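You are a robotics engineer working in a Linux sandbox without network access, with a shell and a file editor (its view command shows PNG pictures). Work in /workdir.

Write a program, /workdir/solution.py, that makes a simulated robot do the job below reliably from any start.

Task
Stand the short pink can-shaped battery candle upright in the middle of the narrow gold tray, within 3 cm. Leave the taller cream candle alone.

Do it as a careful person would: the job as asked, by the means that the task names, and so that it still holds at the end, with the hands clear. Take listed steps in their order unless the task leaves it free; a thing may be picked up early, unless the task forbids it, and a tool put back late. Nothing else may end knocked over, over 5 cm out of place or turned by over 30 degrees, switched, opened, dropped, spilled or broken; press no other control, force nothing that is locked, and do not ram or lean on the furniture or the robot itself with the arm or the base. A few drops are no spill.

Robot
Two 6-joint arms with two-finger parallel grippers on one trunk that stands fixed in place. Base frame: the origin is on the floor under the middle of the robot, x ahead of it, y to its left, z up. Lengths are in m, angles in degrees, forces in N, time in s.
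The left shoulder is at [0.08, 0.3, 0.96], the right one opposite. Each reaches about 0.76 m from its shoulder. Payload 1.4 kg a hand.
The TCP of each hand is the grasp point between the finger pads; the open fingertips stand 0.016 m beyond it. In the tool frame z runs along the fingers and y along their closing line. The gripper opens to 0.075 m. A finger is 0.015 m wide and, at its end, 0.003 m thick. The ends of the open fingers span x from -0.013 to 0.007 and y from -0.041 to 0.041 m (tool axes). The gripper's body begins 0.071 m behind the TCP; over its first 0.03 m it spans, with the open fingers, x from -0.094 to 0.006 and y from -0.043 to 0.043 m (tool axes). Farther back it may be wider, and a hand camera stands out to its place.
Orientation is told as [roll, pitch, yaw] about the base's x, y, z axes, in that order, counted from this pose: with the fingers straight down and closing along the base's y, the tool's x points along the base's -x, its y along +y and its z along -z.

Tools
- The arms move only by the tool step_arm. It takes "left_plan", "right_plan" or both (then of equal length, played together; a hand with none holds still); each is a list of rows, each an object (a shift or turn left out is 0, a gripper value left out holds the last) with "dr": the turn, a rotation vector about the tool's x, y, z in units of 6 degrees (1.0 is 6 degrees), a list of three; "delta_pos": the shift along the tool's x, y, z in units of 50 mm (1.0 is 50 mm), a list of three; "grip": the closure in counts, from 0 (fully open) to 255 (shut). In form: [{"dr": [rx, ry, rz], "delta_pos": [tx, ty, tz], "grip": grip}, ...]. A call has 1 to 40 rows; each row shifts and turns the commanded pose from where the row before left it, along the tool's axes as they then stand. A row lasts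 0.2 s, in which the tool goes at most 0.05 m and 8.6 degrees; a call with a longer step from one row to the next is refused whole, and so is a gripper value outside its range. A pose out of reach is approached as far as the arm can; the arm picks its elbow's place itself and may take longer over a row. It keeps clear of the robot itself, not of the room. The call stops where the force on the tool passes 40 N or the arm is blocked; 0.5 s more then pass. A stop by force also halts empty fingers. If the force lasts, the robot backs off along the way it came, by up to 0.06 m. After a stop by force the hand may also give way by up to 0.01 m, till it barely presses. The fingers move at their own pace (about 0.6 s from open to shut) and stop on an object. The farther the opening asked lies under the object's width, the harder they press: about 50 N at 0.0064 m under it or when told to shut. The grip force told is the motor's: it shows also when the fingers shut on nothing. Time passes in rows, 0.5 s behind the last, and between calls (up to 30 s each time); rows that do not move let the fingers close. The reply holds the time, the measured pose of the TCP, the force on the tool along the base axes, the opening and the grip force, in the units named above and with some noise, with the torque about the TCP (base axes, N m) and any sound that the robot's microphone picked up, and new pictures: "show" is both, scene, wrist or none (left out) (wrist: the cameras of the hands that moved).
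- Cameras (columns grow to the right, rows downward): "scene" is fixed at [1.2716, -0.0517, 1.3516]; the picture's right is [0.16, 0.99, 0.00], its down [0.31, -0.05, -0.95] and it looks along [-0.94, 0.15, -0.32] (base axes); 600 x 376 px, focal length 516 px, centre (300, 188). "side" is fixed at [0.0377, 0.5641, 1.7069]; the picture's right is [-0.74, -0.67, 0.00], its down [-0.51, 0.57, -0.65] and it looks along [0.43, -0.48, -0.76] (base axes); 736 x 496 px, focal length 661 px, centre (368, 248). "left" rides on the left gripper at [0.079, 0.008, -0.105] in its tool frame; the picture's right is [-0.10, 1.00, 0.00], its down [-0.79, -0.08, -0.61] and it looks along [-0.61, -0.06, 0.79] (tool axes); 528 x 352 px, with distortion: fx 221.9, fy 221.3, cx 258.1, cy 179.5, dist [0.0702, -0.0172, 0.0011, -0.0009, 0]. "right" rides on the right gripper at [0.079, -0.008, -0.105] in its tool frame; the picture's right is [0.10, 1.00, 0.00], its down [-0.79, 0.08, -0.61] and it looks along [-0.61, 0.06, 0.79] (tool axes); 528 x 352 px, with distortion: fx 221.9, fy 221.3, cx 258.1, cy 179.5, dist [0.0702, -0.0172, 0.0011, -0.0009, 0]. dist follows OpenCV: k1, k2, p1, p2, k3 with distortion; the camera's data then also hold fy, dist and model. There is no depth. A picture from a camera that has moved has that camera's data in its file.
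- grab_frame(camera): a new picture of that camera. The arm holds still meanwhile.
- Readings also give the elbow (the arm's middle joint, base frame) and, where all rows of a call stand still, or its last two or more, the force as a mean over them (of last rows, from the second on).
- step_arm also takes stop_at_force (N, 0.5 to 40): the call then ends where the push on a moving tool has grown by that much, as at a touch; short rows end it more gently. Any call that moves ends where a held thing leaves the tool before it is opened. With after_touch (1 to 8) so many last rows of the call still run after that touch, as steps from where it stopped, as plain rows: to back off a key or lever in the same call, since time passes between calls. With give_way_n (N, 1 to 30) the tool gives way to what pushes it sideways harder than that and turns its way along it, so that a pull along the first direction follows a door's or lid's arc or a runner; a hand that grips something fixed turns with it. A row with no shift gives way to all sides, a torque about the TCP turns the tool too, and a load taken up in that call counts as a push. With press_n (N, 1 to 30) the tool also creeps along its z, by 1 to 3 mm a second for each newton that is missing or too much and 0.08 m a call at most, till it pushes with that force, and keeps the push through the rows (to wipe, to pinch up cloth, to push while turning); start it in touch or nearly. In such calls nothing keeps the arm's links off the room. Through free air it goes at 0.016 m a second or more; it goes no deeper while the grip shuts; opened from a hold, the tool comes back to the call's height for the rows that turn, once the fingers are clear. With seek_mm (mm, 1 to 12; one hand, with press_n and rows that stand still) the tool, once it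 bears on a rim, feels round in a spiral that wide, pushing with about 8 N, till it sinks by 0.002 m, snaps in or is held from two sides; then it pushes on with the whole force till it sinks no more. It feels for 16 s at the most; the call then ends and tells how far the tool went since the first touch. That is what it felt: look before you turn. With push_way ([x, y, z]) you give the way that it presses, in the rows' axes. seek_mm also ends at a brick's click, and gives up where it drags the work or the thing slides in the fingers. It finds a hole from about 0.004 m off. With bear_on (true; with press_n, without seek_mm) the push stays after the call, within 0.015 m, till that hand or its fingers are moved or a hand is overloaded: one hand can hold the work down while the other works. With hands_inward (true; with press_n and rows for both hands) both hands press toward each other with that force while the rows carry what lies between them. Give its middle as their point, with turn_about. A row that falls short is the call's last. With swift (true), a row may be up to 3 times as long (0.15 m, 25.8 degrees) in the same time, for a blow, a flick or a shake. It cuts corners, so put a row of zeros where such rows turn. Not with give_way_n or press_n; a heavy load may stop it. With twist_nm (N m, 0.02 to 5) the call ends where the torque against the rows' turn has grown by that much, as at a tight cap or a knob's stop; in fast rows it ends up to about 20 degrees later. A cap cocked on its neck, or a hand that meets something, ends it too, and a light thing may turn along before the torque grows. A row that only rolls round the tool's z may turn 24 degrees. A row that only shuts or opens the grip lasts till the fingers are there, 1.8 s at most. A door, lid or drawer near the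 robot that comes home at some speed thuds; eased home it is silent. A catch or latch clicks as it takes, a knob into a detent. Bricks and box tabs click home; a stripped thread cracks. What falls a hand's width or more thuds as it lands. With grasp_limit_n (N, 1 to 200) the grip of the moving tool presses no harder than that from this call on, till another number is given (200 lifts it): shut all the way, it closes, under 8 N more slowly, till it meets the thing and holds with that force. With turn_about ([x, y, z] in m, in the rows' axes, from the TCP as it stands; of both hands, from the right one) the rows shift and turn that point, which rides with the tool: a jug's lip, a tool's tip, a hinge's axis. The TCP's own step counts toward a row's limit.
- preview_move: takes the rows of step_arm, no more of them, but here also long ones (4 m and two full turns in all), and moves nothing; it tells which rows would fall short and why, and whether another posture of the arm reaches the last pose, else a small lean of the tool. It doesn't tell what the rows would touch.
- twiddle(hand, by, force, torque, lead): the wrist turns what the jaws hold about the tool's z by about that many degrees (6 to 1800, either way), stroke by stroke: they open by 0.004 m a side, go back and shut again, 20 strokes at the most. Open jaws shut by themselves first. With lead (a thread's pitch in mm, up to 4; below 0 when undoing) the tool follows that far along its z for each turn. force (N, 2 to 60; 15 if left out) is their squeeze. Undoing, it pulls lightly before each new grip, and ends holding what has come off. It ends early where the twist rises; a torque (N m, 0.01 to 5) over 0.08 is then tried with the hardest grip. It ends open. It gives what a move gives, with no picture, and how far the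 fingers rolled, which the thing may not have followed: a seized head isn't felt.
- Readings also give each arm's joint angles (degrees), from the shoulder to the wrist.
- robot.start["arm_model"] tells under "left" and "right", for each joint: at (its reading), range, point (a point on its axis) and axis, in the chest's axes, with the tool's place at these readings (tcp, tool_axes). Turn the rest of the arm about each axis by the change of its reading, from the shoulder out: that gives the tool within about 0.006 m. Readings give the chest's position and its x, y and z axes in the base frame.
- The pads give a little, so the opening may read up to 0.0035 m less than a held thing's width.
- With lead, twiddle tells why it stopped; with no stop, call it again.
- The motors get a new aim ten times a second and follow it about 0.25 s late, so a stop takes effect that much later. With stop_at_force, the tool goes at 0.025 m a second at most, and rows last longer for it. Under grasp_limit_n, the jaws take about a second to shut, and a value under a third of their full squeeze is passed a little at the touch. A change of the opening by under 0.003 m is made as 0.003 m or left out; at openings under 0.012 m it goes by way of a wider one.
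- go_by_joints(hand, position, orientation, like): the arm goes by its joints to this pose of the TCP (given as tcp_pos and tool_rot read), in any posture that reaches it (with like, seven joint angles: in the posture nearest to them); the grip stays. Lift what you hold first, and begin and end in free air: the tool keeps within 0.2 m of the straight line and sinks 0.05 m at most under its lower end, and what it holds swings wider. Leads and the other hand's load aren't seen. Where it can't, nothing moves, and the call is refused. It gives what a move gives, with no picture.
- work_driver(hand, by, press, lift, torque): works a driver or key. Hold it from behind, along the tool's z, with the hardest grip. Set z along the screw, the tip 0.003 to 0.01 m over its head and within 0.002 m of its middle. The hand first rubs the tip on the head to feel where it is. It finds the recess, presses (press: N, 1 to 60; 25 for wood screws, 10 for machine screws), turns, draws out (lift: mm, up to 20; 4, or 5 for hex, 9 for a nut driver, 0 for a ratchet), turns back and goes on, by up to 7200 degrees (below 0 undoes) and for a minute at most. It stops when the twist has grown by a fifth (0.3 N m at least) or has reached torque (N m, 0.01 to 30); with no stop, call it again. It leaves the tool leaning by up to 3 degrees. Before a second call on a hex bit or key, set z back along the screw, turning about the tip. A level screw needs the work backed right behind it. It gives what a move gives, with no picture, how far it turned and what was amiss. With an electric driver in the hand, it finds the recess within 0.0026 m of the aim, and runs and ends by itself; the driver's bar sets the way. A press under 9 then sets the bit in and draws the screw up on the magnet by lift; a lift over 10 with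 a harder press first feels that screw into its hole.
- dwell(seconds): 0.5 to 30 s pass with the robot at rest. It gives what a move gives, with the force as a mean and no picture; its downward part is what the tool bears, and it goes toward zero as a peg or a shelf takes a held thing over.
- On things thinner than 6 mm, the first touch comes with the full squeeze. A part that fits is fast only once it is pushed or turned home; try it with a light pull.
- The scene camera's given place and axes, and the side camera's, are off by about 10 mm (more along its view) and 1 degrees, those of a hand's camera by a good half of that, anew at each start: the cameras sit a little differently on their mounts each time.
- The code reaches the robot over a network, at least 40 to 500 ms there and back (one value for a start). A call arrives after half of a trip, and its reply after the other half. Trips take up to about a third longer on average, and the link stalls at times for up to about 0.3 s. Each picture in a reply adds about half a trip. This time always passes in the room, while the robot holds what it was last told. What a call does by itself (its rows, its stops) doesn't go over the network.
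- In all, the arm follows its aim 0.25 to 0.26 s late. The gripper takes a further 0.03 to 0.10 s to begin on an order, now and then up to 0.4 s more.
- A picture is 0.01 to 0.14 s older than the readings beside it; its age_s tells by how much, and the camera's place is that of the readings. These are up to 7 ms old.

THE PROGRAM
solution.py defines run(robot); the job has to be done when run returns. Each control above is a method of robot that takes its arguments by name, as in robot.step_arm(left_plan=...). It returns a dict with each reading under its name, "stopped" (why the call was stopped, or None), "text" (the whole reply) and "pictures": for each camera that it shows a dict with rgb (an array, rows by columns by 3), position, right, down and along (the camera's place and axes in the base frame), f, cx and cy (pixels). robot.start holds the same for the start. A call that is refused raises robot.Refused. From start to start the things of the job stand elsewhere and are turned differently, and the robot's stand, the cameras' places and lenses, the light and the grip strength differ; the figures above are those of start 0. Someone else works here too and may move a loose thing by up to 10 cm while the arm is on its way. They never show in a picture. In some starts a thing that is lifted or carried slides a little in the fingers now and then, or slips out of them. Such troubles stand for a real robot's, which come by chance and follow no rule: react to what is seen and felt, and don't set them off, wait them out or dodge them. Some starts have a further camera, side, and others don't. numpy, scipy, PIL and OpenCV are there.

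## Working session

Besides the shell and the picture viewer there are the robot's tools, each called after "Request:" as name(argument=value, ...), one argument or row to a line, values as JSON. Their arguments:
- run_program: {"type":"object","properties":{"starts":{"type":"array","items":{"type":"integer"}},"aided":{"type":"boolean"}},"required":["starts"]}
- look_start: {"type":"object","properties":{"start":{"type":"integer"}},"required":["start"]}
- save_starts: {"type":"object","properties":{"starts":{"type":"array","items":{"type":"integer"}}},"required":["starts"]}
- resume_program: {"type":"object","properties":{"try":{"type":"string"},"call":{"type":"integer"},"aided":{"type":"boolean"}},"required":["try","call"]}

Start 0 reads:
time: 0.0
left_tcp_pos: [0.3064, 0.2998, 0.8858]
left_tool_rot: [0.4, -0.3, -0.6]
left_wrist_force: [-0.6, -0.8, -1.0]
left_torque: [0.02, -0.03, -0.02]
left_grip_width: 0.0752
left_finger_force: 0.1
left_joint angles: [0.3, 7.8, 0.0, 118.1, 53.8, 90.4, -0.3]
left_elbow: [0.1159, 0.2999, 1.222]
right_tcp_pos: [0.3063, -0.2978, 0.8843]
right_tool_rot: [0.5, -0.3, 0.5]
right_wrist_force: [0.6, 0.9, 0.0]
right_torque: [0.03, 0.0, -0.01]
right_grip_width: 0.0752
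right_finger_force: 0.0
right_joint angles: [0.3, 7.9, 0.0, 118.4, 53.4, 89.5, -0.2]
right_elbow: [0.1161, -0.2999, 1.2219]
chest position: [-0.0, 0.0001, 0.9601]
chest axes: [[1.0, 0.0, 0.0], [0.0, 1.0, 0.0], [0.0, 0.0, 1.0]]
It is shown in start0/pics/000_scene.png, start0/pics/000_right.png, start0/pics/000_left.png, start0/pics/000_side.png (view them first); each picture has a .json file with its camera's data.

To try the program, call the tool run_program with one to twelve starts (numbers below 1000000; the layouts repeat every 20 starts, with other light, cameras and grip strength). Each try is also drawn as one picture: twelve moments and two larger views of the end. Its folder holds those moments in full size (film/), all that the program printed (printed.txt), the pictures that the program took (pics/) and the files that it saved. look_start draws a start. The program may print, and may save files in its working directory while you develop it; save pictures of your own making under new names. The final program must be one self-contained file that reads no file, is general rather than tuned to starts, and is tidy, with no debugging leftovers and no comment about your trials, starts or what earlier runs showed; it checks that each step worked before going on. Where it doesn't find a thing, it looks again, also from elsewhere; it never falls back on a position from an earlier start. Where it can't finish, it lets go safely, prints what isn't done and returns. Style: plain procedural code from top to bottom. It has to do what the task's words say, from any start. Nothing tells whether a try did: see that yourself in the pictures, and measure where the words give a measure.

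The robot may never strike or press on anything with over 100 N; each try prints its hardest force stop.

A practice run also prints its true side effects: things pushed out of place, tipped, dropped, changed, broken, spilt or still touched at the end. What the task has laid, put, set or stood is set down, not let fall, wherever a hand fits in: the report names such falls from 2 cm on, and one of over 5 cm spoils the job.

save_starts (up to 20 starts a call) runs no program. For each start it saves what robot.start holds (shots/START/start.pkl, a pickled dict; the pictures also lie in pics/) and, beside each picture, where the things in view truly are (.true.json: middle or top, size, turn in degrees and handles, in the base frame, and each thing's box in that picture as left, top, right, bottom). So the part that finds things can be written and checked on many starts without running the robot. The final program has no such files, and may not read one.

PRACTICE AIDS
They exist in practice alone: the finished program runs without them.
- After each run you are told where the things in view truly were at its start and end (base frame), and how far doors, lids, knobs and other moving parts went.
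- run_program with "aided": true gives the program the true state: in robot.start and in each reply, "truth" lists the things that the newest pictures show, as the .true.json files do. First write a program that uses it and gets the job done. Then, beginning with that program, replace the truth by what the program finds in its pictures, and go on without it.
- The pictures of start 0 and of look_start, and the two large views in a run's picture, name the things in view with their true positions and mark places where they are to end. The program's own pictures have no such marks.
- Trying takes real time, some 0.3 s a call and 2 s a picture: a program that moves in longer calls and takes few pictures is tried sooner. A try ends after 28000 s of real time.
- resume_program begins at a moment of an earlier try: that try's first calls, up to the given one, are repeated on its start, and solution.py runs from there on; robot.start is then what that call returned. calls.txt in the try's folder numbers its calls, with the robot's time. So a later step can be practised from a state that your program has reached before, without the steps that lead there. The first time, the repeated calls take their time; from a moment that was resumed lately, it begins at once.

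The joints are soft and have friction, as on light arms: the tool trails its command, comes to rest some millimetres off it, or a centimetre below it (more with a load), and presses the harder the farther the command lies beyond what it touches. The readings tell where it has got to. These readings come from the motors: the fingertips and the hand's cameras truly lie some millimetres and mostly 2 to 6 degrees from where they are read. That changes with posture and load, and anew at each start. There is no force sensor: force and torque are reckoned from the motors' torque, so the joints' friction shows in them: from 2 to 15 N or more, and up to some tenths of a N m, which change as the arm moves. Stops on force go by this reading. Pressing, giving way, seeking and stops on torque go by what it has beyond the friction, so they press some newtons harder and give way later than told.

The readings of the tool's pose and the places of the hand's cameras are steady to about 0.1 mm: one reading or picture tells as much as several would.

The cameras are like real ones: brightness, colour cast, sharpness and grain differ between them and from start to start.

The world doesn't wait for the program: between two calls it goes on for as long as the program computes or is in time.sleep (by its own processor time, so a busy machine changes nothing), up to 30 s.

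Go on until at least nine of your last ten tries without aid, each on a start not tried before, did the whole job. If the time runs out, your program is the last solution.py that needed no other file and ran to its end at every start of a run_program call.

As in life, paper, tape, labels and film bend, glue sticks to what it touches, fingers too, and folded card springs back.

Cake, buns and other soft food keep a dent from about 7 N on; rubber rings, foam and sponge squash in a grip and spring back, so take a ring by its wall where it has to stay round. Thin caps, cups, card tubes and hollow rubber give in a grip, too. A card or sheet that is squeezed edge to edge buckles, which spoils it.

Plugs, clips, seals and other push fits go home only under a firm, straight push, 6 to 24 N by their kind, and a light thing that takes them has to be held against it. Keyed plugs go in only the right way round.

```bash
cd /workdir; ls -laR . | head -50; cat start0/pics/*.json
```

```text
.:
total 16
drwxr-xr-x  4 agent agent 4096 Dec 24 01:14 .
drwxr-xr-x 22 root  root  4096 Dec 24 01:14 ..
drwxr-xr-x  2 agent agent 4096 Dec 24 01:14 pics
drwxr-xr-x  3 agent agent 4096 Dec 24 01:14 start0

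./pics:
total 8
drwxr-xr-x 2 agent agent 4096 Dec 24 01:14 .
drwxr-xr-x 4 agent agent 4096 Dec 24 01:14 ..

./start0:
total 12
drwxr-xr-x 3 agent agent 4096 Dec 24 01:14 .
drwxr-xr-x 4 agent agent 4096 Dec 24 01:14 ..
drwxr-xr-x 2 agent agent 4096 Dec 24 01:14 pics

./start0/pics:
total 1304
drwxr-xr-x 2 agent agent   4096 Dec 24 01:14 .
drwxr-xr-x 3 agent agent   4096 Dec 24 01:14 ..
-rw-r--r-- 1 agent agent    277 Jan  1  1970 000_left.json
-rw-r--r-- 1 agent agent 237804 Jan  1  1970 000_left.png
-rw-r--r-- 1 agent agent    278 Jan  1  1970 000_right.json
-rw-r--r-- 1 agent agent 246477 Jan  1  1970 000_right.png
-rw-r--r-- 1 agent agent    195 Jan  1  1970 000_scene.json
-rw-r--r-- 1 agent agent 331351 Jan  1  1970 000_scene.png
-rw-r--r-- 1 agent agent    198 Jan  1  1970 000_side.json
-rw-r--r-- 1 agent agent 485786 Jan  1  1970 000_side.png
{"position": [0.2267, 0.3075, 0.9914], "right": [0.1106, 0.9939, 0.0068], "down": [0.7838, -0.0914, 0.6143], "along": [0.6111, -0.0626, -0.7891], "f": 221.9, "cx": 258.1, "cy": 179.5, "fy": 221.3, "dist": [0.0702, -0.0172, 0.0011, -0.0009, 0], "model": "radial", "age_s": 0.11}{"position": [0.2287, -0.3076, 0.9902], "right": [-0.1035, 0.9946, 0.0081], "down": [0.7841, 0.0766, 0.6159], "along": [0.6119, 0.0701, -0.7878], "f": 221.9, "cx": 258.1, "cy": 179.5, "fy": 221.3, "dist": [0.0702, -0.0172, 0.0011, -0.0009, 0], "model": "radial", "age_s": 0.127}{"position": [1.2716, -0.0517, 1.3516], "right": [0.1607, 0.987, 0.0], "down": [0.3119, -0.0508, -0.9488], "along": [-0.9364, 0.1525, -0.316], "f": 516.5, "cx": 300.0, "cy": 188.0, "age_s": 0.13}{"position": [0.0377, 0.5641, 1.7069], "right": [-0.7444, -0.6677, 0.0], "down": [-0.5102, 0.5688, -0.6451], "along": [0.4308, -0.4803, -0.7641], "f": 661.1, "cx": 368.0, "cy": 248.0, "age_s":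 0.12}
```

View /workdir/start0/pics/000_scene.png

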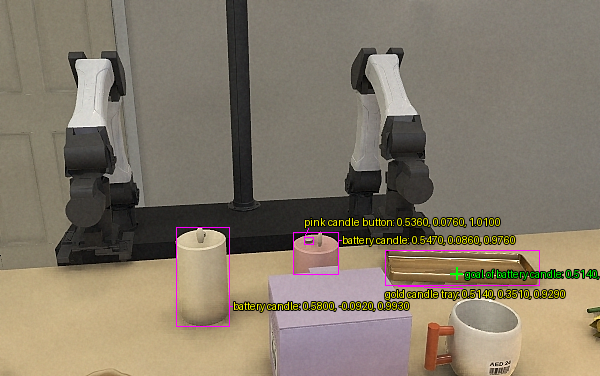

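View /workdir/start0/pics/000_right.png

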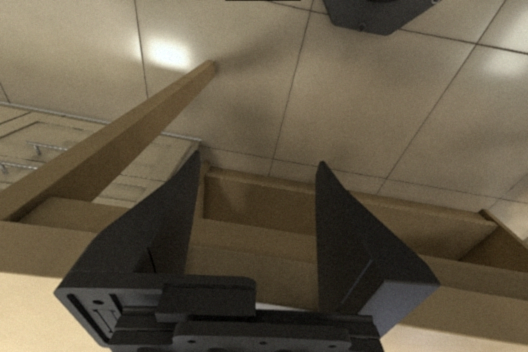

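View /workdir/start0/pics/000_left.png

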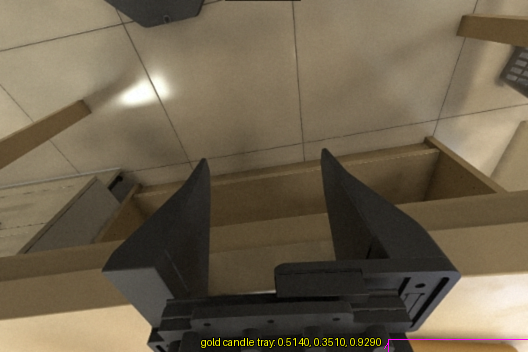

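View /workdir/start0/pics/000_side.png

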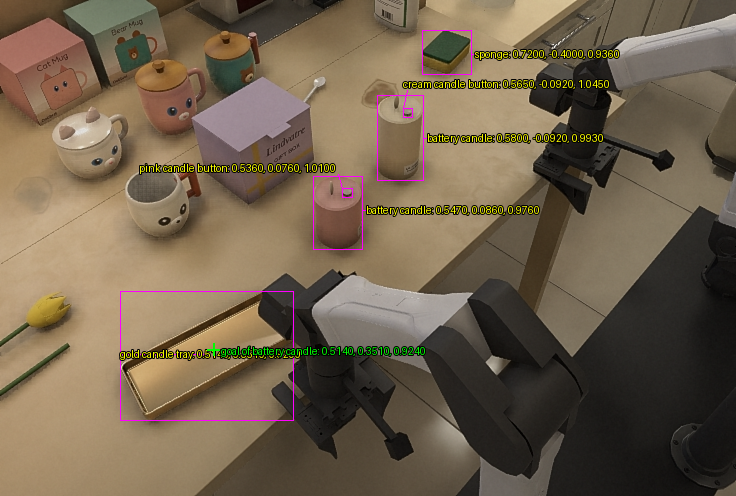

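Request:
save_starts(
  starts=[0,1,2,3,4,5,6,7,8,9,10,11,12,13,14,15,16,17,18,19],
)

```text
shots/0: start.pkl, pics/000_scene.true.json, pics/000_right.true.json, pics/000_left.true.json, pics/000_side.true.json
shots/1: start.pkl, pics/000_scene.true.json, pics/000_right.true.json, pics/000_left.true.json, pics/000_side.true.json
shots/2: start.pkl, pics/000_scene.true.json, pics/000_right.true.json, pics/000_left.true.json, pics/000_side.true.json
shots/3: start.pkl, pics/000_scene.true.json, pics/000_right.true.json, pics/000_left.true.json, pics/000_side.true.json
shots/4: start.pkl, pics/000_scene.true.json, pics/000_right.true.json, pics/000_left.true.json, pics/000_side.true.json
shots/5: start.pkl, pics/000_scene.true.json, pics/000_right.true.json, pics/000_left.true.json, pics/000_side.true.json
shots/6: start.pkl, pics/000_scene.true.json, pics/000_right.true.json, pics/000_left.true.json, pics/000_side.true.json
shots/7: start.pkl, pics/000_scene.true.json, pics/000_right.true.json, pics/000_left.true.json, pics/000_side.true.json
shots/8: start.pkl, pics/000_scene.true.json, pics/000_right.true.json, pics/000_left.true.json, pics/000_side.true.json
shots/9: start.pkl, pics/000_scene.true.json, pics/000_right.true.json, pics/000_left.true.json, pics/000_side.true.json
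shots/10: start.pkl, pics/000_scene.true.json, pics/000_right.true.json, pics/000_left.true.json, pics/000_side.true.json
shots/11: start.pkl, pics/000_scene.true.json, pics/000_right.true.json, pics/000_left.true.json, pics/000_side.true.json
shots/12: start.pkl, pics/000_scene.true.json, pics/000_right.true.json, pics/000_left.true.json, pics/000_side.true.json
shots/13: start.pkl, pics/000_scene.true.json, pics/000_right.true.json, pics/000_left.true.json, pics/000_side.true.json
shots/14: start.pkl, pics/000_scene.true.json, pics/000_right.true.json, pics/000_left.true.json, pics/000_side.true.json
shots/15: start.pkl, pics/000_scene.true.json, pics/000_right.true.json, pics/000_left.true.json, pics/000_side.true.json
shots/16: start.pkl, pics/000_scene.true.json, pics/000_right.true.json, pics/000_left.true.json, pics/000_side.true.json
shots/17: start.pkl, pics/000_scene.true.json, pics/000_right.true.json, pics/000_left.true.json, pics/000_side.true.json
shots/18: start.pkl, pics/000_scene.true.json, pics/000_right.true.json, pics/000_left.true.json, pics/000_side.true.json
shots/19: start.pkl, pics/000_scene.true.json, pics/000_right.true.json, pics/000_left.true.json, pics/000_side.true.json
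```

```bash
cd /workdir; ls shots/0 shots/0/pics; cat shots/0/pics/000_scene.true.json; echo; cat shots/0/pics/000_side.true.json; nproc; python3 -c "
import pickle,pprint
d=pickle.load(open('shots/0/start.pkl','rb'))
for k,v in d.items():
    if k=='pictures':
        for c,p in v.items(): print(c,{a:(b if a!='rgb' else (b.shape,b.dtype)) for a,b in p.items()})
    else: print(k, repr(v))
import cv2,scipy,numpy,sys;print(cv2.__version__,scipy.__version__,numpy.__version__,sys.version)
"; pip list 2>/dev/null
```

```text
shots/0:
pics
start.pkl

shots/0/pics:
000_left.json
000_left.png
000_left.true.json
000_right.json
000_right.png
000_right.true.json
000_scene.json
000_scene.png
000_scene.true.json
000_side.json
000_side.png
000_side.true.json
{"time_s": 0.0, "things": [{"name": "battery candle", "centre": [0.547, 0.086, 0.976], "size": [0.072, 0.072, 0.112], "yaw": -49.0, "tilt": 0, "foot_top_z": [0.92, 1.032], "box": [293, 232, 338, 274]}, {"name": "candle tray", "top": [0.514, 0.351, 0.924], "size": [0.244, 0.084], "yaw": -103.0}, {"name": "gold candle tray", "centre": [0.514, 0.351, 0.929], "size": [0.25, 0.09, 0.018], "yaw": -103.0, "tilt": 0, "foot_top_z": [0.92, 0.938], "box": [385, 250, 539, 285]}, {"name": "pink candle button", "centre": [0.536, 0.076, 1.01], "handles": [[0.536, 0.076, 1.013]], "moves": "slides", "axis": [0.0, 0.0, -1.0], "now": -0.0, "shut_open": [0.0, 0.002], "box": [304, 237, 313, 244]}, {"name": "battery candle", "centre": [0.58, -0.092, 0.993], "size": [0.072, 0.072, 0.147], "yaw": -90.0, "tilt": 0, "foot_top_z": [0.92, 1.067], "box": [176, 227, 229, 326]}, {"name": "cream candle button", "centre": [0.565, -0.092, 1.045], "handles": [[0.565, -0.092, 1.048]], "moves": "slides", "axis": [0.0, 0.0, -1.0], "now": -0.0, "shut_open": [0.0, 0.002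]}, {"name": "sponge", "centre": [0.72, -0.4, 0.936], "corners": [[0.757, -0.439, 0.923], [0.742, -0.351, 0.923], [0.683, -0.361, 0.923], [0.698, -0.449, 0.937]], "top_z": 0.952}]}
{"time_s": 0.0, "things": [{"name": "battery candle", "centre": [0.547, 0.086, 0.976], "size": [0.072, 0.072, 0.112], "yaw": -49.0, "tilt": 0, "foot_top_z": [0.92, 1.032], "box": [313, 176, 362, 249]}, {"name": "candle tray", "top": [0.514, 0.351, 0.924], "size": [0.244, 0.084], "yaw": -103.0}, {"name": "gold candle tray", "centre": [0.514, 0.351, 0.929], "size": [0.25, 0.09, 0.018], "yaw": -103.0, "tilt": 0, "foot_top_z": [0.92, 0.938], "box": [120, 291, 293, 420]}, {"name": "pink candle button", "centre": [0.536, 0.076, 1.01], "handles": [[0.536, 0.076, 1.013]], "moves": "slides", "axis": [0.0, 0.0, -1.0], "now": -0.0, "shut_open": [0.0, 0.002], "box": [342, 188, 352, 197]}, {"name": "battery candle", "centre": [0.58, -0.092, 0.993], "size": [0.072, 0.072, 0.147], "yaw": -90.0, "tilt": 0, "foot_top_z": [0.92, 1.067], "box": [377, 95, 423, 180]}, {"name": "cream candle button", "centre": [0.565, -0.092, 1.045], "handles": [[0.565, -0.092, 1.048]], "moves": "slides", "axis": [0.0, 0.0, -1.0], "now": -0.0, "shut_open": [0.0, 0.002], "box": [403, 108, 412, 117]}, {"name": "sponge", "centre": [0.72, -0.4, 0.936], "corners": [[0.757, -0.439, 0.923], [0.742, -0.351, 0.923], [0.683, -0.361, 0.923], [0.698, -0.449, 0.937]], "top_z": 0.952, "box": [422, 30, 471, 74]}]}2
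stopped None
text 'time: 0.0\nleft_tcp_pos: [0.3064, 0.2998, 0.8858]\nleft_tool_rot: [0.4, -0.3, -0.6]\nleft_wrist_force: [-0.6, -0.8, -1.0]\nleft_torque: [0.02, -0.03, -0.02]\nleft_grip_width: 0.0752\nleft_finger_force: 0.1\nleft_joint angles: [0.3, 7.8, 0.0, 118.1, 53.8, 90.4, -0.3]\nleft_elbow: [0.1159, 0.2999, 1.222]\nright_tcp_pos: [0.3063, -0.2978, 0.8843]\nright_tool_rot: [0.5, -0.3, 0.5]\nright_wrist_force: [0.6, 0.9, 0.0]\nright_torque: [0.03, 0.0, -0.01]\nright_grip_width: 0.0752\nright_finger_force: 0.0\nright_joint angles: [0.3, 7.9, 0.0, 118.4, 53.4, 89.5, -0.2]\nright_elbow: [0.1161, -0.2999, 1.2219]\nchest position: [-0.0, 0.0001, 0.9601]\nchest axes: [[1.0, 0.0, 0.0], [0.0, 1.0, 0.0], [0.0, 0.0, 1.0]]'
time 0.0
left_tcp_pos [0.3064, 0.2998, 0.8858]
left_tool_rot [0.4, -0.3, -0.6]
left_wrist_force [-0.6, -0.8, -1.0]
left_torque [0.02, -0.03, -0.02]
left_grip_width 0.0752
left_finger_force 0.1
left_joint angles [0.3, 7.8, 0.0, 118.1, 53.8, 90.4, -0.3]
left_elbow [0.1159, 0.2999, 1.222]
right_tcp_pos [0.3063, -0.2978, 0.8843]
right_tool_rot [0.5, -0.3, 0.5]
right_wrist_force [0.6, 0.9, 0.0]
right_torque [0.03, 0.0, -0.01]
right_grip_width 0.0752
right_finger_force 0.0
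right_joint angles [0.3, 7.9, 0.0, 118.4, 53.4, 89.5, -0.2]
right_elbow [0.1161, -0.2999, 1.2219]
chest position [-0.0, 0.0001, 0.9601]
chest axes [[1.0, 0.0, 0.0], [0.0, 1.0, 0.0], [0.0, 0.0, 1.0]]
scene {'position': array([ 1.2716, -0.0517,  1.3516]), 'right': array([0.1607, 0.987 , 0.    ]), 'down': array([ 0.3119, -0.0508, -0.9488]), 'along': array([-0.9364,  0.1525, -0.316 ]), 'f': 516.5, 'cx': 300.0, 'cy': 188.0, 'age_s': 0.13, 'rgb': ((376, 600, 3), dtype('uint8'))}
right {'position': array([ 0.2287, -0.3076,  0.9902]), 'right': array([-0.1035,  0.9946,  0.0081]), 'down': array([0.7841, 0.0766, 0.6159]), 'along': array([ 0.6119,  0.0701, -0.7878]), 'f': 221.9, 'cx': 258.1, 'cy': 179.5, 'fy': 221.3, 'dist': array([ 0.0702, -0.0172,  0.0011, -0.0009,  0.    ]), 'model': 'radial', 'age_s': 0.127, 'rgb': ((352, 528, 3), dtype('uint8'))}
left {'position': array([0.2267, 0.3075, 0.9914]), 'right': array([0.1106, 0.9939, 0.0068]), 'down': array([ 0.7838, -0.0914,  0.6143]), 'along': array([ 0.6111, -0.0626, -0.7891]), 'f': 221.9, 'cx': 258.1, 'cy': 179.5, 'fy': 221.3, 'dist': array([ 0.0702, -0.0172,  0.0011, -0.0009,  0.    ]), 'model': 'radial', 'age_s': 0.11, 'rgb': ((352, 528, 3), dtype('uint8'))}
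side {'position': array([0.0377, 0.5641, 1.7069]), 'right': array([-0.7444, -0.6677,  0.    ]), 'down': array([-0.5102,  0.5688, -0.6451]), 'along': array([ 0.4308, -0.4803, -0.7641]), 'f': 661.1, 'cx': 368.0, 'cy': 248.0, 'age_s': 0.12, 'rgb': ((496, 736, 3), dtype('uint8'))}
arm_model {'left': {'at': [0.34, 7.81, 0.0, 118.11, 53.82, 90.36, -0.3], 'range': [[-148.0, 173.0], [-88.0, 118.0], [0.0, 0.0], [2.0, 175.0], [-88.0, 88.0], [2.0, 178.0], [-118.0, 118.0]], 'point': [[0.06, 0.3, -0.0409], [0.08, 0.2999, 0.0], [0.08, 0.2999, 0.0], [0.1159, 0.2996, 0.2616], [0.3495, 0.2983, 0.1664], [0.3893, 0.2981, 0.0926], [0.35, 0.2985, 0.0571]], 'axis': [[0.0, 0.0, -1.0], [0.0059, 1.0, 0.0], [0.0, 0.0, 0.0], [0.0059, 1.0, 0.0], [0.0059, 1.0, 0.0], [1.0, -0.0059, 0.0047], [-0.0047, -0.0063, 1.0]], 'slides': [False, False, False, False, False, False, False], 'tcp': [0.3066, 0.2998, -0.0741], 'tool_axes': [[-0.9999, 0.0112, -0.0047], [0.0112, 0.9999, 0.0063], [0.0047, 0.0063, -1.0]]}, 'right': {'at': [0.28, 7.89, 0.0, 118.39, 53.44, 89.52, -0.2], 'range': [[-148.0, 173.0], [-88.0, 118.0], [0.0, 0.0], [2.0, 175.0], [-88.0, 88.0], [2.0, 178.0], [-118.0, 118.0]], 'point': [[0.06, -0.3, -0.0409], [0.08, -0.2999, 0.0], [0.08, -0.2999, 0.0], [0.1162, -0.2997, 0.2615], [0.3492, -0.2986, 0.1649], [0.3891, -0.2984, 0.0911], [0.3498, -0.2983, 0.0556]], 'axis': [[0.0, 0.0, 1.0], [-0.0048, 1.0, 0.0], [0.0, 0.0, 0.0], [-0.0048, 1.0, 0.0], [-0.0048, 1.0, 0.0], [-1.0, -0.0048, -0.0049], [0.0049, 0.0084, -1.0]], 'slides': [False, False, False, False, False, False, False], 'tcp': [0.3064, -0.2976, -0.0756], 'tool_axes': [[-1.0, -0.0083, -0.005], [-0.0083, 0.9999, 0.0084], [0.0049, 0.0084, -1.0]]}}
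4.12.0 1.16.1 2.3.5 3.13.15 (main, Aug  5 2026, 12:25:43) [GCC 15.3.0]
```

```bash
cd /workdir; mkdir -p dev; cat > dev/summ.py <<'E'
import pickle,json,sys,glob,numpy as np,cv2
ids=[int(a) for a in sys.argv[1:]]
for s in ids:
    d=pickle.load(open(f'shots/{s}/start.pkl','rb'))
    th={}
    for f in glob.glob(f'shots/{s}/pics/*.true.json'):
        for t in json.load(open(f))['things']:
            th[(t['name'],tuple(t.get('centre',t.get('top'))))]=t
    print('==',s,list(d['pictures']),d['left_tcp_pos'],d['right_tcp_pos'],d['chest position'])
    for c in('scene','side'):
        if c in d['pictures']:
            p=d['pictures'][c];print('   ',c,p['position'],p['along'],p['f'],p['rgb'].shape)
    for (n,c),t in th.items():
        if 'button' in n or n=='candle tray':continue
        print('   ',n,c,t.get('size'),t.get('yaw'),t.get('tilt'),t.get('foot_top_z'))
E
python3 dev/summ.py $(seq 0 19)
cat > dev/mont.py <<'E'
import sys,cv2,numpy as np
def mont(files,out,cols=3,w=600):
    ims=[]
    for f in files:
        im=cv2.imread(f) if isinstance(f,str) else f
        if im is None: continue
        im=cv2.resize(im,(w,int(w*im.shape[0]/im.shape[1])),interpolation=cv2.INTER_AREA if w<im.shape[1] else cv2.INTER_CUBIC)
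        if isinstance(f,str): cv2.putText(im,f[-40:],(3,14),0,0.45,(0,255,255),1)
        ims.append(im)
    h=max(i.shape[0] for i in ims)
    ims=[np.pad(i,((0,h-i.shape[0]),(0,0),(0,0))) for i in ims]
    while len(ims)%cols: ims.append(ims[0]*0)
    cv2.imwrite(out,np.vstack([np.hstack(ims[i:i+cols]) for i in range(0,len(ims),cols)]))
if __name__=='__main__':
    mont(sys.argv[4:],sys.argv[1],int(sys.argv[2]),int(sys.argv[3]))
E
python3 dev/mont.py dev/a.png 3 600 $(for i in $(seq 1 9); do echo shots/$i/pics/000_scene.png; done)
python3 dev/mont.py dev/b.png 3 600 $(for i in $(seq 10 19); do echo shots/$i/pics/000_scene.png; done)
python3 dev/mont.py dev/c.png 3 600 $(for i in $(seq 1 9); do echo shots/$i/pics/000_side.png; done)
python3 dev/mont.py dev/d.png 3 600 $(for i in $(seq 10 19); do echo shots/$i/pics/000_side.png; done)
```

```text
== 0 ['scene', 'right', 'left', 'side'] [0.3064, 0.2998, 0.8858] [0.3063, -0.2978, 0.8843] [-0.0, 0.0001, 0.9601]
    scene [ 1.2716 -0.0517  1.3516] [-0.9364  0.1525 -0.316 ] 516.5 (376, 600, 3)
    side [0.0377 0.5641 1.7069] [ 0.4308 -0.4803 -0.7641] 661.1 (496, 736, 3)
    battery candle (0.547, 0.086, 0.976) [0.072, 0.072, 0.112] -49.0 0 [0.92, 1.032]
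    gold candle tray (0.514, 0.351, 0.929) [0.25, 0.09, 0.018] -103.0 0 [0.92, 0.938]
    battery candle (0.58, -0.092, 0.993) [0.072, 0.072, 0.147] -90.0 0 [0.92, 1.067]
    sponge (0.72, -0.4, 0.936) None None None None
== 1 ['scene', 'right', 'left', 'side'] [0.3063, 0.2997, 0.8849] [0.3062, -0.2983, 0.8845] [-0.0001, -0.0, 0.96]
    scene [ 0.5841 -0.7416  1.4055] [-0.1347  0.9206 -0.3665] 516.5 (376, 600, 3)
    side [0.7169 0.6456 1.5184] [-0.3248 -0.772  -0.5464] 681.4 (496, 736, 3)
    battery candle (0.593, -0.087, 0.976) [0.072, 0.072, 0.112] -118.0 0 [0.92, 1.032]
    gold candle tray (0.525, 0.096, 0.929) [0.25, 0.09, 0.018] 166.0 0 [0.92, 0.938]
    battery candle (0.63, -0.232, 0.993) [0.072, 0.072, 0.147] -90.0 0 [0.92, 1.067]
== 2 ['scene', 'right', 'left', 'side'] [0.3062, 0.3003, 0.8857] [0.3079, -0.3001, 0.8848] [-0.0, -0.0, 0.96]
    scene [0.9517 0.6753 1.1996] [-0.6281 -0.7608 -0.1633] 516.5 (376, 600, 3)
    side [0.1677 0.5589 1.5999] [ 0.3222 -0.6246 -0.7113] 494.9 (496, 736, 3)
    battery candle (0.59, -0.124, 0.976) [0.072, 0.072, 0.112] 134.0 0 [0.92, 1.032]
    gold candle tray (0.581, 0.115, 0.929) [0.25, 0.09, 0.018] -69.0 0 [0.92, 0.938]
    battery candle (0.63, -0.369, 0.993) [0.072, 0.072, 0.147] -90.0 0 [0.92, 1.067]
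== 3 ['scene', 'right', 'left', 'side'] [0.3057, 0.303, 0.8854] [0.308, -0.3004, 0.8852] [-0.0002, -0.0001, 0.9602]
    scene [ 1.1541 -0.3099  1.3412] [-0.866   0.3898 -0.3132] 516.5 (376, 600, 3)
    side [0.1695 0.8912 1.8473] [ 0.2205 -0.7004 -0.6788] 681.4 (496, 736, 3)
    battery candle (0.501, -0.182, 0.976) [0.072, 0.072, 0.112] -58.0 0 [0.92, 1.032]
    gold candle tray (0.578, 0.239, 0.929) [0.25, 0.09, 0.018] -92.0 0 [0.92, 0.938]
    battery candle (0.666, -0.3, 0.993) [0.072, 0.072, 0.147] -90.0 0 [0.92, 1.067]
== 4 ['scene', 'right', 'left', 'side'] [0.3981, 0.2999, 0.8859] [0.3978, -0.2978, 0.8843] [-0.0001, -0.0, 0.9601]
    scene [1.5827 0.4284 1.5203] [-0.866  -0.2984 -0.4011] 516.5 (376, 600, 3)
    side [0.8319 0.5802 1.612 ] [-0.3049 -0.6821 -0.6647] 681.4 (496, 736, 3)
    battery candle (0.603, -0.078, 0.976) [0.072, 0.072, 0.112] 114.0 0 [0.92, 1.032]
    gold candle tray (0.676, 0.103, 0.929) [0.25, 0.09, 0.018] 35.0 0 [0.92, 0.938]
    battery candle (0.73, -0.349, 0.993) [0.072, 0.072, 0.147] -90.0 0 [0.92, 1.067]
== 5 ['scene', 'right', 'left', 'side'] [0.3055, 0.3011, 0.8843] [0.3054, -0.298, 0.8843] [0.0002, 0.0001, 0.96]
    scene [ 1.042  -0.4464  1.3959] [-0.7399  0.5443 -0.3953] 516.5 (376, 600, 3)
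    side [0.1062 0.873  1.877 ] [ 0.2627 -0.6466 -0.7162] 681.4 (496, 736, 3)
    battery candle (0.467, -0.017, 0.976) [0.072, 0.072, 0.112] -92.0 0 [0.92, 1.032]
    gold candle tray (0.582, 0.265, 0.929) [0.25, 0.09, 0.018] -98.0 0 [0.92, 0.938]
    battery candle (0.58, -0.097, 0.993) [0.072, 0.072, 0.147] -90.0 0 [0.92, 1.067]
    sponge (0.72, -0.2, 0.936) None None None None
== 6 ['scene', 'right', 'left', 'side'] [0.3068, 0.2981, 0.8848] [0.3058, -0.3011, 0.8845] [-0.0, -0.0001, 0.96]
    scene [0.896  0.6317 1.3869] [-0.5832 -0.7052 -0.4032] 516.5 (376, 600, 3)
    side [ 0.2305 -0.6563  1.5144] [ 0.2841  0.8203 -0.4964] 681.4 (496, 736, 3)
    battery candle (0.551, -0.119, 0.976) [0.072, 0.072, 0.112] 172.0 0 [0.92, 1.032]
    battery candle (0.574, -0.25, 0.993) [0.072, 0.072, 0.147] -90.0 0 [0.92, 1.067]
    gold candle tray (0.542, 0.08, 0.929) [0.25, 0.09, 0.018] 53.0 0 [0.92, 0.938]
== 7 ['scene', 'right', 'left', 'side'] [0.3057, 0.3004, 1.0337] [0.2376, -0.4619, 1.0345] [-0.0, 0.0001, 0.9601]
    scene [ 1.112  -0.4292  1.3352] [-0.9022  0.3484 -0.2541] 516.5 (376, 600, 3)
    side [ 0.0477 -1.0675  2.3246] [ 0.1619  0.6083 -0.7771] 681.4 (496, 736, 3)
    battery candle (0.514, 0.036, 0.976) [0.072, 0.072, 0.112] -68.0 0 [0.92, 1.032]
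    gold candle tray (0.396, 0.228, 0.929) [0.25, 0.09, 0.018] 114.0 0 [0.92, 0.938]
    orange-handled panda mug (0.717, 0.245, 0.96) [0.12, 0.093, 0.08] -90.0 0 [0.92, 1.0]
    battery candle (0.53, -0.077, 0.993) [0.072, 0.072, 0.147] -90.0 0 [0.92, 1.067]
    sponge (0.67, -0.4, 0.936) None None None None
== 8 ['scene', 'right', 'left', 'side'] [0.3088, 0.2988, 1.0329] [0.2365, -0.4615, 1.0335] [-0.0001, 0.0, 0.96]
    scene [1.1538 0.3312 1.2375] [-0.9101 -0.364  -0.1983] 516.5 (376, 600, 3)
    side [ 0.6908 -0.7757  1.5255] [-0.4366  0.7433 -0.5069] 681.4 (496, 736, 3)
    battery candle (0.506, -0.031, 0.976) [0.072, 0.072, 0.112] -40.0 0 [0.92, 1.032]
    gold candle tray (0.506, 0.165, 0.929) [0.25, 0.09, 0.018] 113.0 0 [0.92, 0.938]
    orange-handled panda mug (0.717, 0.295, 0.96) [0.12, 0.093, 0.08] -90.0 0 [0.92, 1.0]
    purple gift box lid (0.699, 0.12, 1.036) None None None None
    gift box (0.705, 0.12, 0.977) [0.15, 0.115, 0.115] -90.0 0 [0.92, 1.035]
== 9 ['scene', 'right', 'left', 'side'] [0.3061, 0.3008, 0.8851] [0.3092, -0.3001, 0.8853] [0.0001, 0.0, 0.9599]
    scene [0.5544 0.794  1.2387] [-0.163  -0.9539 -0.2518] 512.4 (376, 600, 3)
    side [ 4.0000e-04 -8.0830e-01  1.7877e+00] [ 0.3545  0.6663 -0.656 ] 681.4 (496, 736, 3)
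    battery candle (0.575, -0.077, 0.976) [0.072, 0.072, 0.112] 17.0 0 [0.92, 1.032]
    gold candle tray (0.519, 0.175, 0.929) [0.25, 0.09, 0.018] 131.0 0 [0.92, 0.938]
    battery candle (0.697, -0.2, 0.993) [0.072, 0.072, 0.147] -90.0 0 [0.92, 1.067]
== 10 ['scene', 'right', 'left', 'side'] [0.3978, 0.3023, 0.8842] [0.3958, -0.3002, 0.8841] [-0.0001, 0.0, 0.96]
    scene [0.8771 0.7408 1.2426] [-0.3793 -0.8918 -0.2468] 516.5 (376, 600, 3)
    side [0.2753 0.7418 1.9411] [ 0.2036 -0.5782 -0.7901] 681.4 (496, 736, 3)
    battery candle (0.603, -0.081, 0.976) [0.072, 0.072, 0.112] -133.0 0 [0.92, 1.032]
    battery candle (0.68, -0.193, 0.993) [0.072, 0.072, 0.147] -90.0 0 [0.92, 1.067]
    gold candle tray (0.685, 0.132, 0.929) [0.25, 0.09, 0.018] 104.0 0 [0.92, 0.938]
== 11 ['scene', 'right', 'left', 'side'] [0.3058, 0.3, 0.8846] [0.3056, -0.2998, 0.8843] [0.0, -0.0, 0.9601]
    scene [ 1.2702 -0.093   1.4278] [-0.8985  0.2025 -0.3895] 516.5 (376, 600, 3)
    side [-0.0364  0.4213  1.7823] [ 0.5079 -0.3128 -0.8026] 681.4 (496, 736, 3)
    battery candle (0.558, 0.144, 0.976) [0.072, 0.072, 0.112] 30.0 0 [0.92, 1.032]
    gold candle tray (0.523, 0.402, 0.929) [0.25, 0.09, 0.018] -69.0 0 [0.92, 0.938]
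    battery candle (0.63, -0.058, 0.993) [0.072, 0.072, 0.147] -90.0 0 [0.92, 1.067]
== 12 ['scene', 'right', 'left', 'side'] [0.3983, 0.3001, 0.886] [0.3977, -0.3029, 0.8847] [0.0003, -0.0, 0.96]
    scene [0.8765 0.6427 1.3903] [-0.4999 -0.7469 -0.4385] 516.5 (376, 600, 3)
    side [ 0.1923 -0.5012  1.6238] [ 0.3606  0.5617 -0.7447] 518.1 (496, 736, 3)
    battery candle (0.593, -0.112, 0.976) [0.072, 0.072, 0.112] 62.0 0 [0.92, 1.032]
    battery candle (0.633, -0.3, 0.993) [0.072, 0.072, 0.147] -90.0 0 [0.92, 1.067]
    gold candle tray (0.615, 0.079, 0.929) [0.25, 0.09, 0.018] 82.0 0 [0.92, 0.938]
== 13 ['scene', 'right', 'left', 'side'] [0.3079, 0.3004, 0.8857] [0.3067, -0.2984, 0.8847] [-0.0001, 0.0, 0.9599]
    scene [ 1.0757 -0.5307  1.3435] [-0.7599  0.5624 -0.3258] 516.5 (376, 600, 3)
    side [ 0.1831 -0.6507  2.0138] [ 0.2381  0.5055 -0.8293] 681.4 (496, 736, 3)
    battery candle (0.627, -0.115, 0.976) [0.072, 0.072, 0.112] 28.0 0 [0.92, 1.032]
    gold candle tray (0.577, 0.147, 0.929) [0.25, 0.09, 0.018] 72.0 0 [0.92, 0.938]
    battery candle (0.691, -0.25, 0.993) [0.072, 0.072, 0.147] -90.0 0 [0.92, 1.067]
    sponge (0.72, -0.4, 0.936) None None None None
== 14 ['scene', 'right', 'left', 'side'] [0.3996, 0.2969, 0.8868] [0.3973, -0.3003, 0.8852] [0.0001, 0.0001, 0.96]
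    scene [1.296  0.183  1.2525] [-0.9581 -0.1145 -0.2627] 516.5 (376, 600, 3)
    side [ 0.2714 -0.5242  1.6392] [ 0.2319  0.6262 -0.7443] 472.0 (496, 736, 3)
    battery candle (0.529, -0.063, 0.976) [0.072, 0.072, 0.112] -52.0 0 [0.92, 1.032]
    gold candle tray (0.639, 0.205, 0.929) [0.25, 0.09, 0.018] -143.0 0 [0.92, 0.938]
    battery candle (0.68, -0.128, 0.993) [0.072, 0.072, 0.147] -90.0 0 [0.92, 1.067]
== 15 ['scene', 'right', 'left', 'side'] [0.2369, 0.4631, 1.0346] [0.2372, -0.4637, 1.035] [-0.0, 0.0001, 0.9599]
    scene [0.8639 0.7315 1.246 ] [-0.6949 -0.6843 -0.221 ] 516.5 (376, 600, 3)
    side [0.023  0.4255 1.8343] [ 0.2693 -0.408  -0.8724] 474.3 (496, 736, 3)
    battery candle (0.358, -0.242, 0.976) [0.072, 0.072, 0.112] 84.0 0 [0.92, 1.032]
    battery candle (0.448, -0.3, 0.993) [0.072, 0.072, 0.147] -90.0 0 [0.92, 1.067]
    gold candle tray (0.471, 0.204, 0.929) [0.25, 0.09, 0.018] 123.0 0 [0.92, 0.938]
    sponge (0.67, -0.45, 0.936) None None None None
== 16 ['scene', 'right', 'left', 'side'] [0.3969, 0.3005, 0.8856] [0.3976, -0.298, 0.8843] [-0.0001, -0.0, 0.9601]
    scene [1.1181 0.418  1.3594] [-0.7687 -0.5097 -0.3864] 516.5 (376, 600, 3)
    side [ 0.2706 -0.593   1.5631] [ 0.2957  0.6768 -0.6742] 493.7 (496, 736, 3)
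    battery candle (0.606, -0.219, 0.976) [0.072, 0.072, 0.112] 64.0 0 [0.92, 1.032]
    gold candle tray (0.585, 0.166, 0.929) [0.25, 0.09, 0.018] -86.0 0 [0.92, 0.938]
    battery candle (0.68, -0.331, 0.993) [0.072, 0.072, 0.147] -90.0 0 [0.92, 1.067]
    sponge (0.82, -0.4, 0.936) None None None None
== 17 ['scene', 'right', 'left', 'side'] [0.3959, 0.2997, 0.887] [0.3972, -0.2997, 0.8842] [-0.0001, -0.0001, 0.9599]
    scene [1.113  0.5227 1.2436] [-0.7611 -0.6099 -0.2208] 516.5 (376, 600, 3)
    side [-0.0224 -0.6208  1.8884] [ 0.4422  0.4943 -0.7484] 681.4 (496, 736, 3)
    battery candle (0.627, -0.185, 0.976) [0.072, 0.072, 0.112] -5.0 0 [0.92, 1.032]
    battery candle (0.68, -0.394, 0.993) [0.072, 0.072, 0.147] -90.0 0 [0.92, 1.067]
    gold candle tray (0.615, 0.042, 0.929) [0.25, 0.09, 0.018] -83.0 0 [0.92, 0.938]
== 18 ['scene', 'right', 'left', 'side'] [0.306, 0.2981, 0.8851] [0.3029, -0.3009, 0.8845] [-0.0001, -0.0, 0.9599]
    scene [1.0307 0.6044 1.2771] [-0.7101 -0.6576 -0.2517] 516.5 (376, 600, 3)
    side [ 0.1131 -0.4034  1.7014] [ 0.3664  0.4366 -0.8216] 526.8 (496, 736, 3)
    battery candle (0.556, -0.152, 0.976) [0.072, 0.072, 0.112] 12.0 0 [0.92, 1.032]
    battery candle (0.58, -0.41, 0.993) [0.072, 0.072, 0.147] -90.0 0 [0.92, 1.067]
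    gold candle tray (0.554, 0.07, 0.929) [0.25, 0.09, 0.018] -151.0 0 [0.92, 0.938]
    sponge (0.72, -0.4, 0.936) None None None None
== 19 ['scene', 'right', 'left', 'side'] [0.3059, 0.3004, 1.0327] [0.2366, -0.4642, 1.0347] [-0.0, -0.0001, 0.9601]
    scene [0.873  0.4543 1.3677] [-0.7353 -0.5542 -0.3903] 516.5 (376, 600, 3)
    side [ 0.1593 -0.5798  1.7387] [ 0.1671  0.6385 -0.7513] 681.4 (496, 736, 3)
    battery candle (0.365, -0.242, 0.976) [0.072, 0.072, 0.112] 96.0 0 [0.92, 1.032]
    gold candle tray (0.417, 0.094, 0.929) [0.25, 0.09, 0.018] -76.0 0 [0.92, 0.938]
    battery candle (0.459, -0.3, 0.993) [0.072, 0.072, 0.147] -90.0 0 [0.92, 1.067]
    orange-handled panda mug (0.717, 0.195, 0.96) [0.12, 0.093, 0.08] -90.0 0 [0.92, 1.0]
    artificial tulip (0.686, 0.616, 0.935) [0.416, 0.044, 0.039] -90.0 23 [0.907, 0.963]
```

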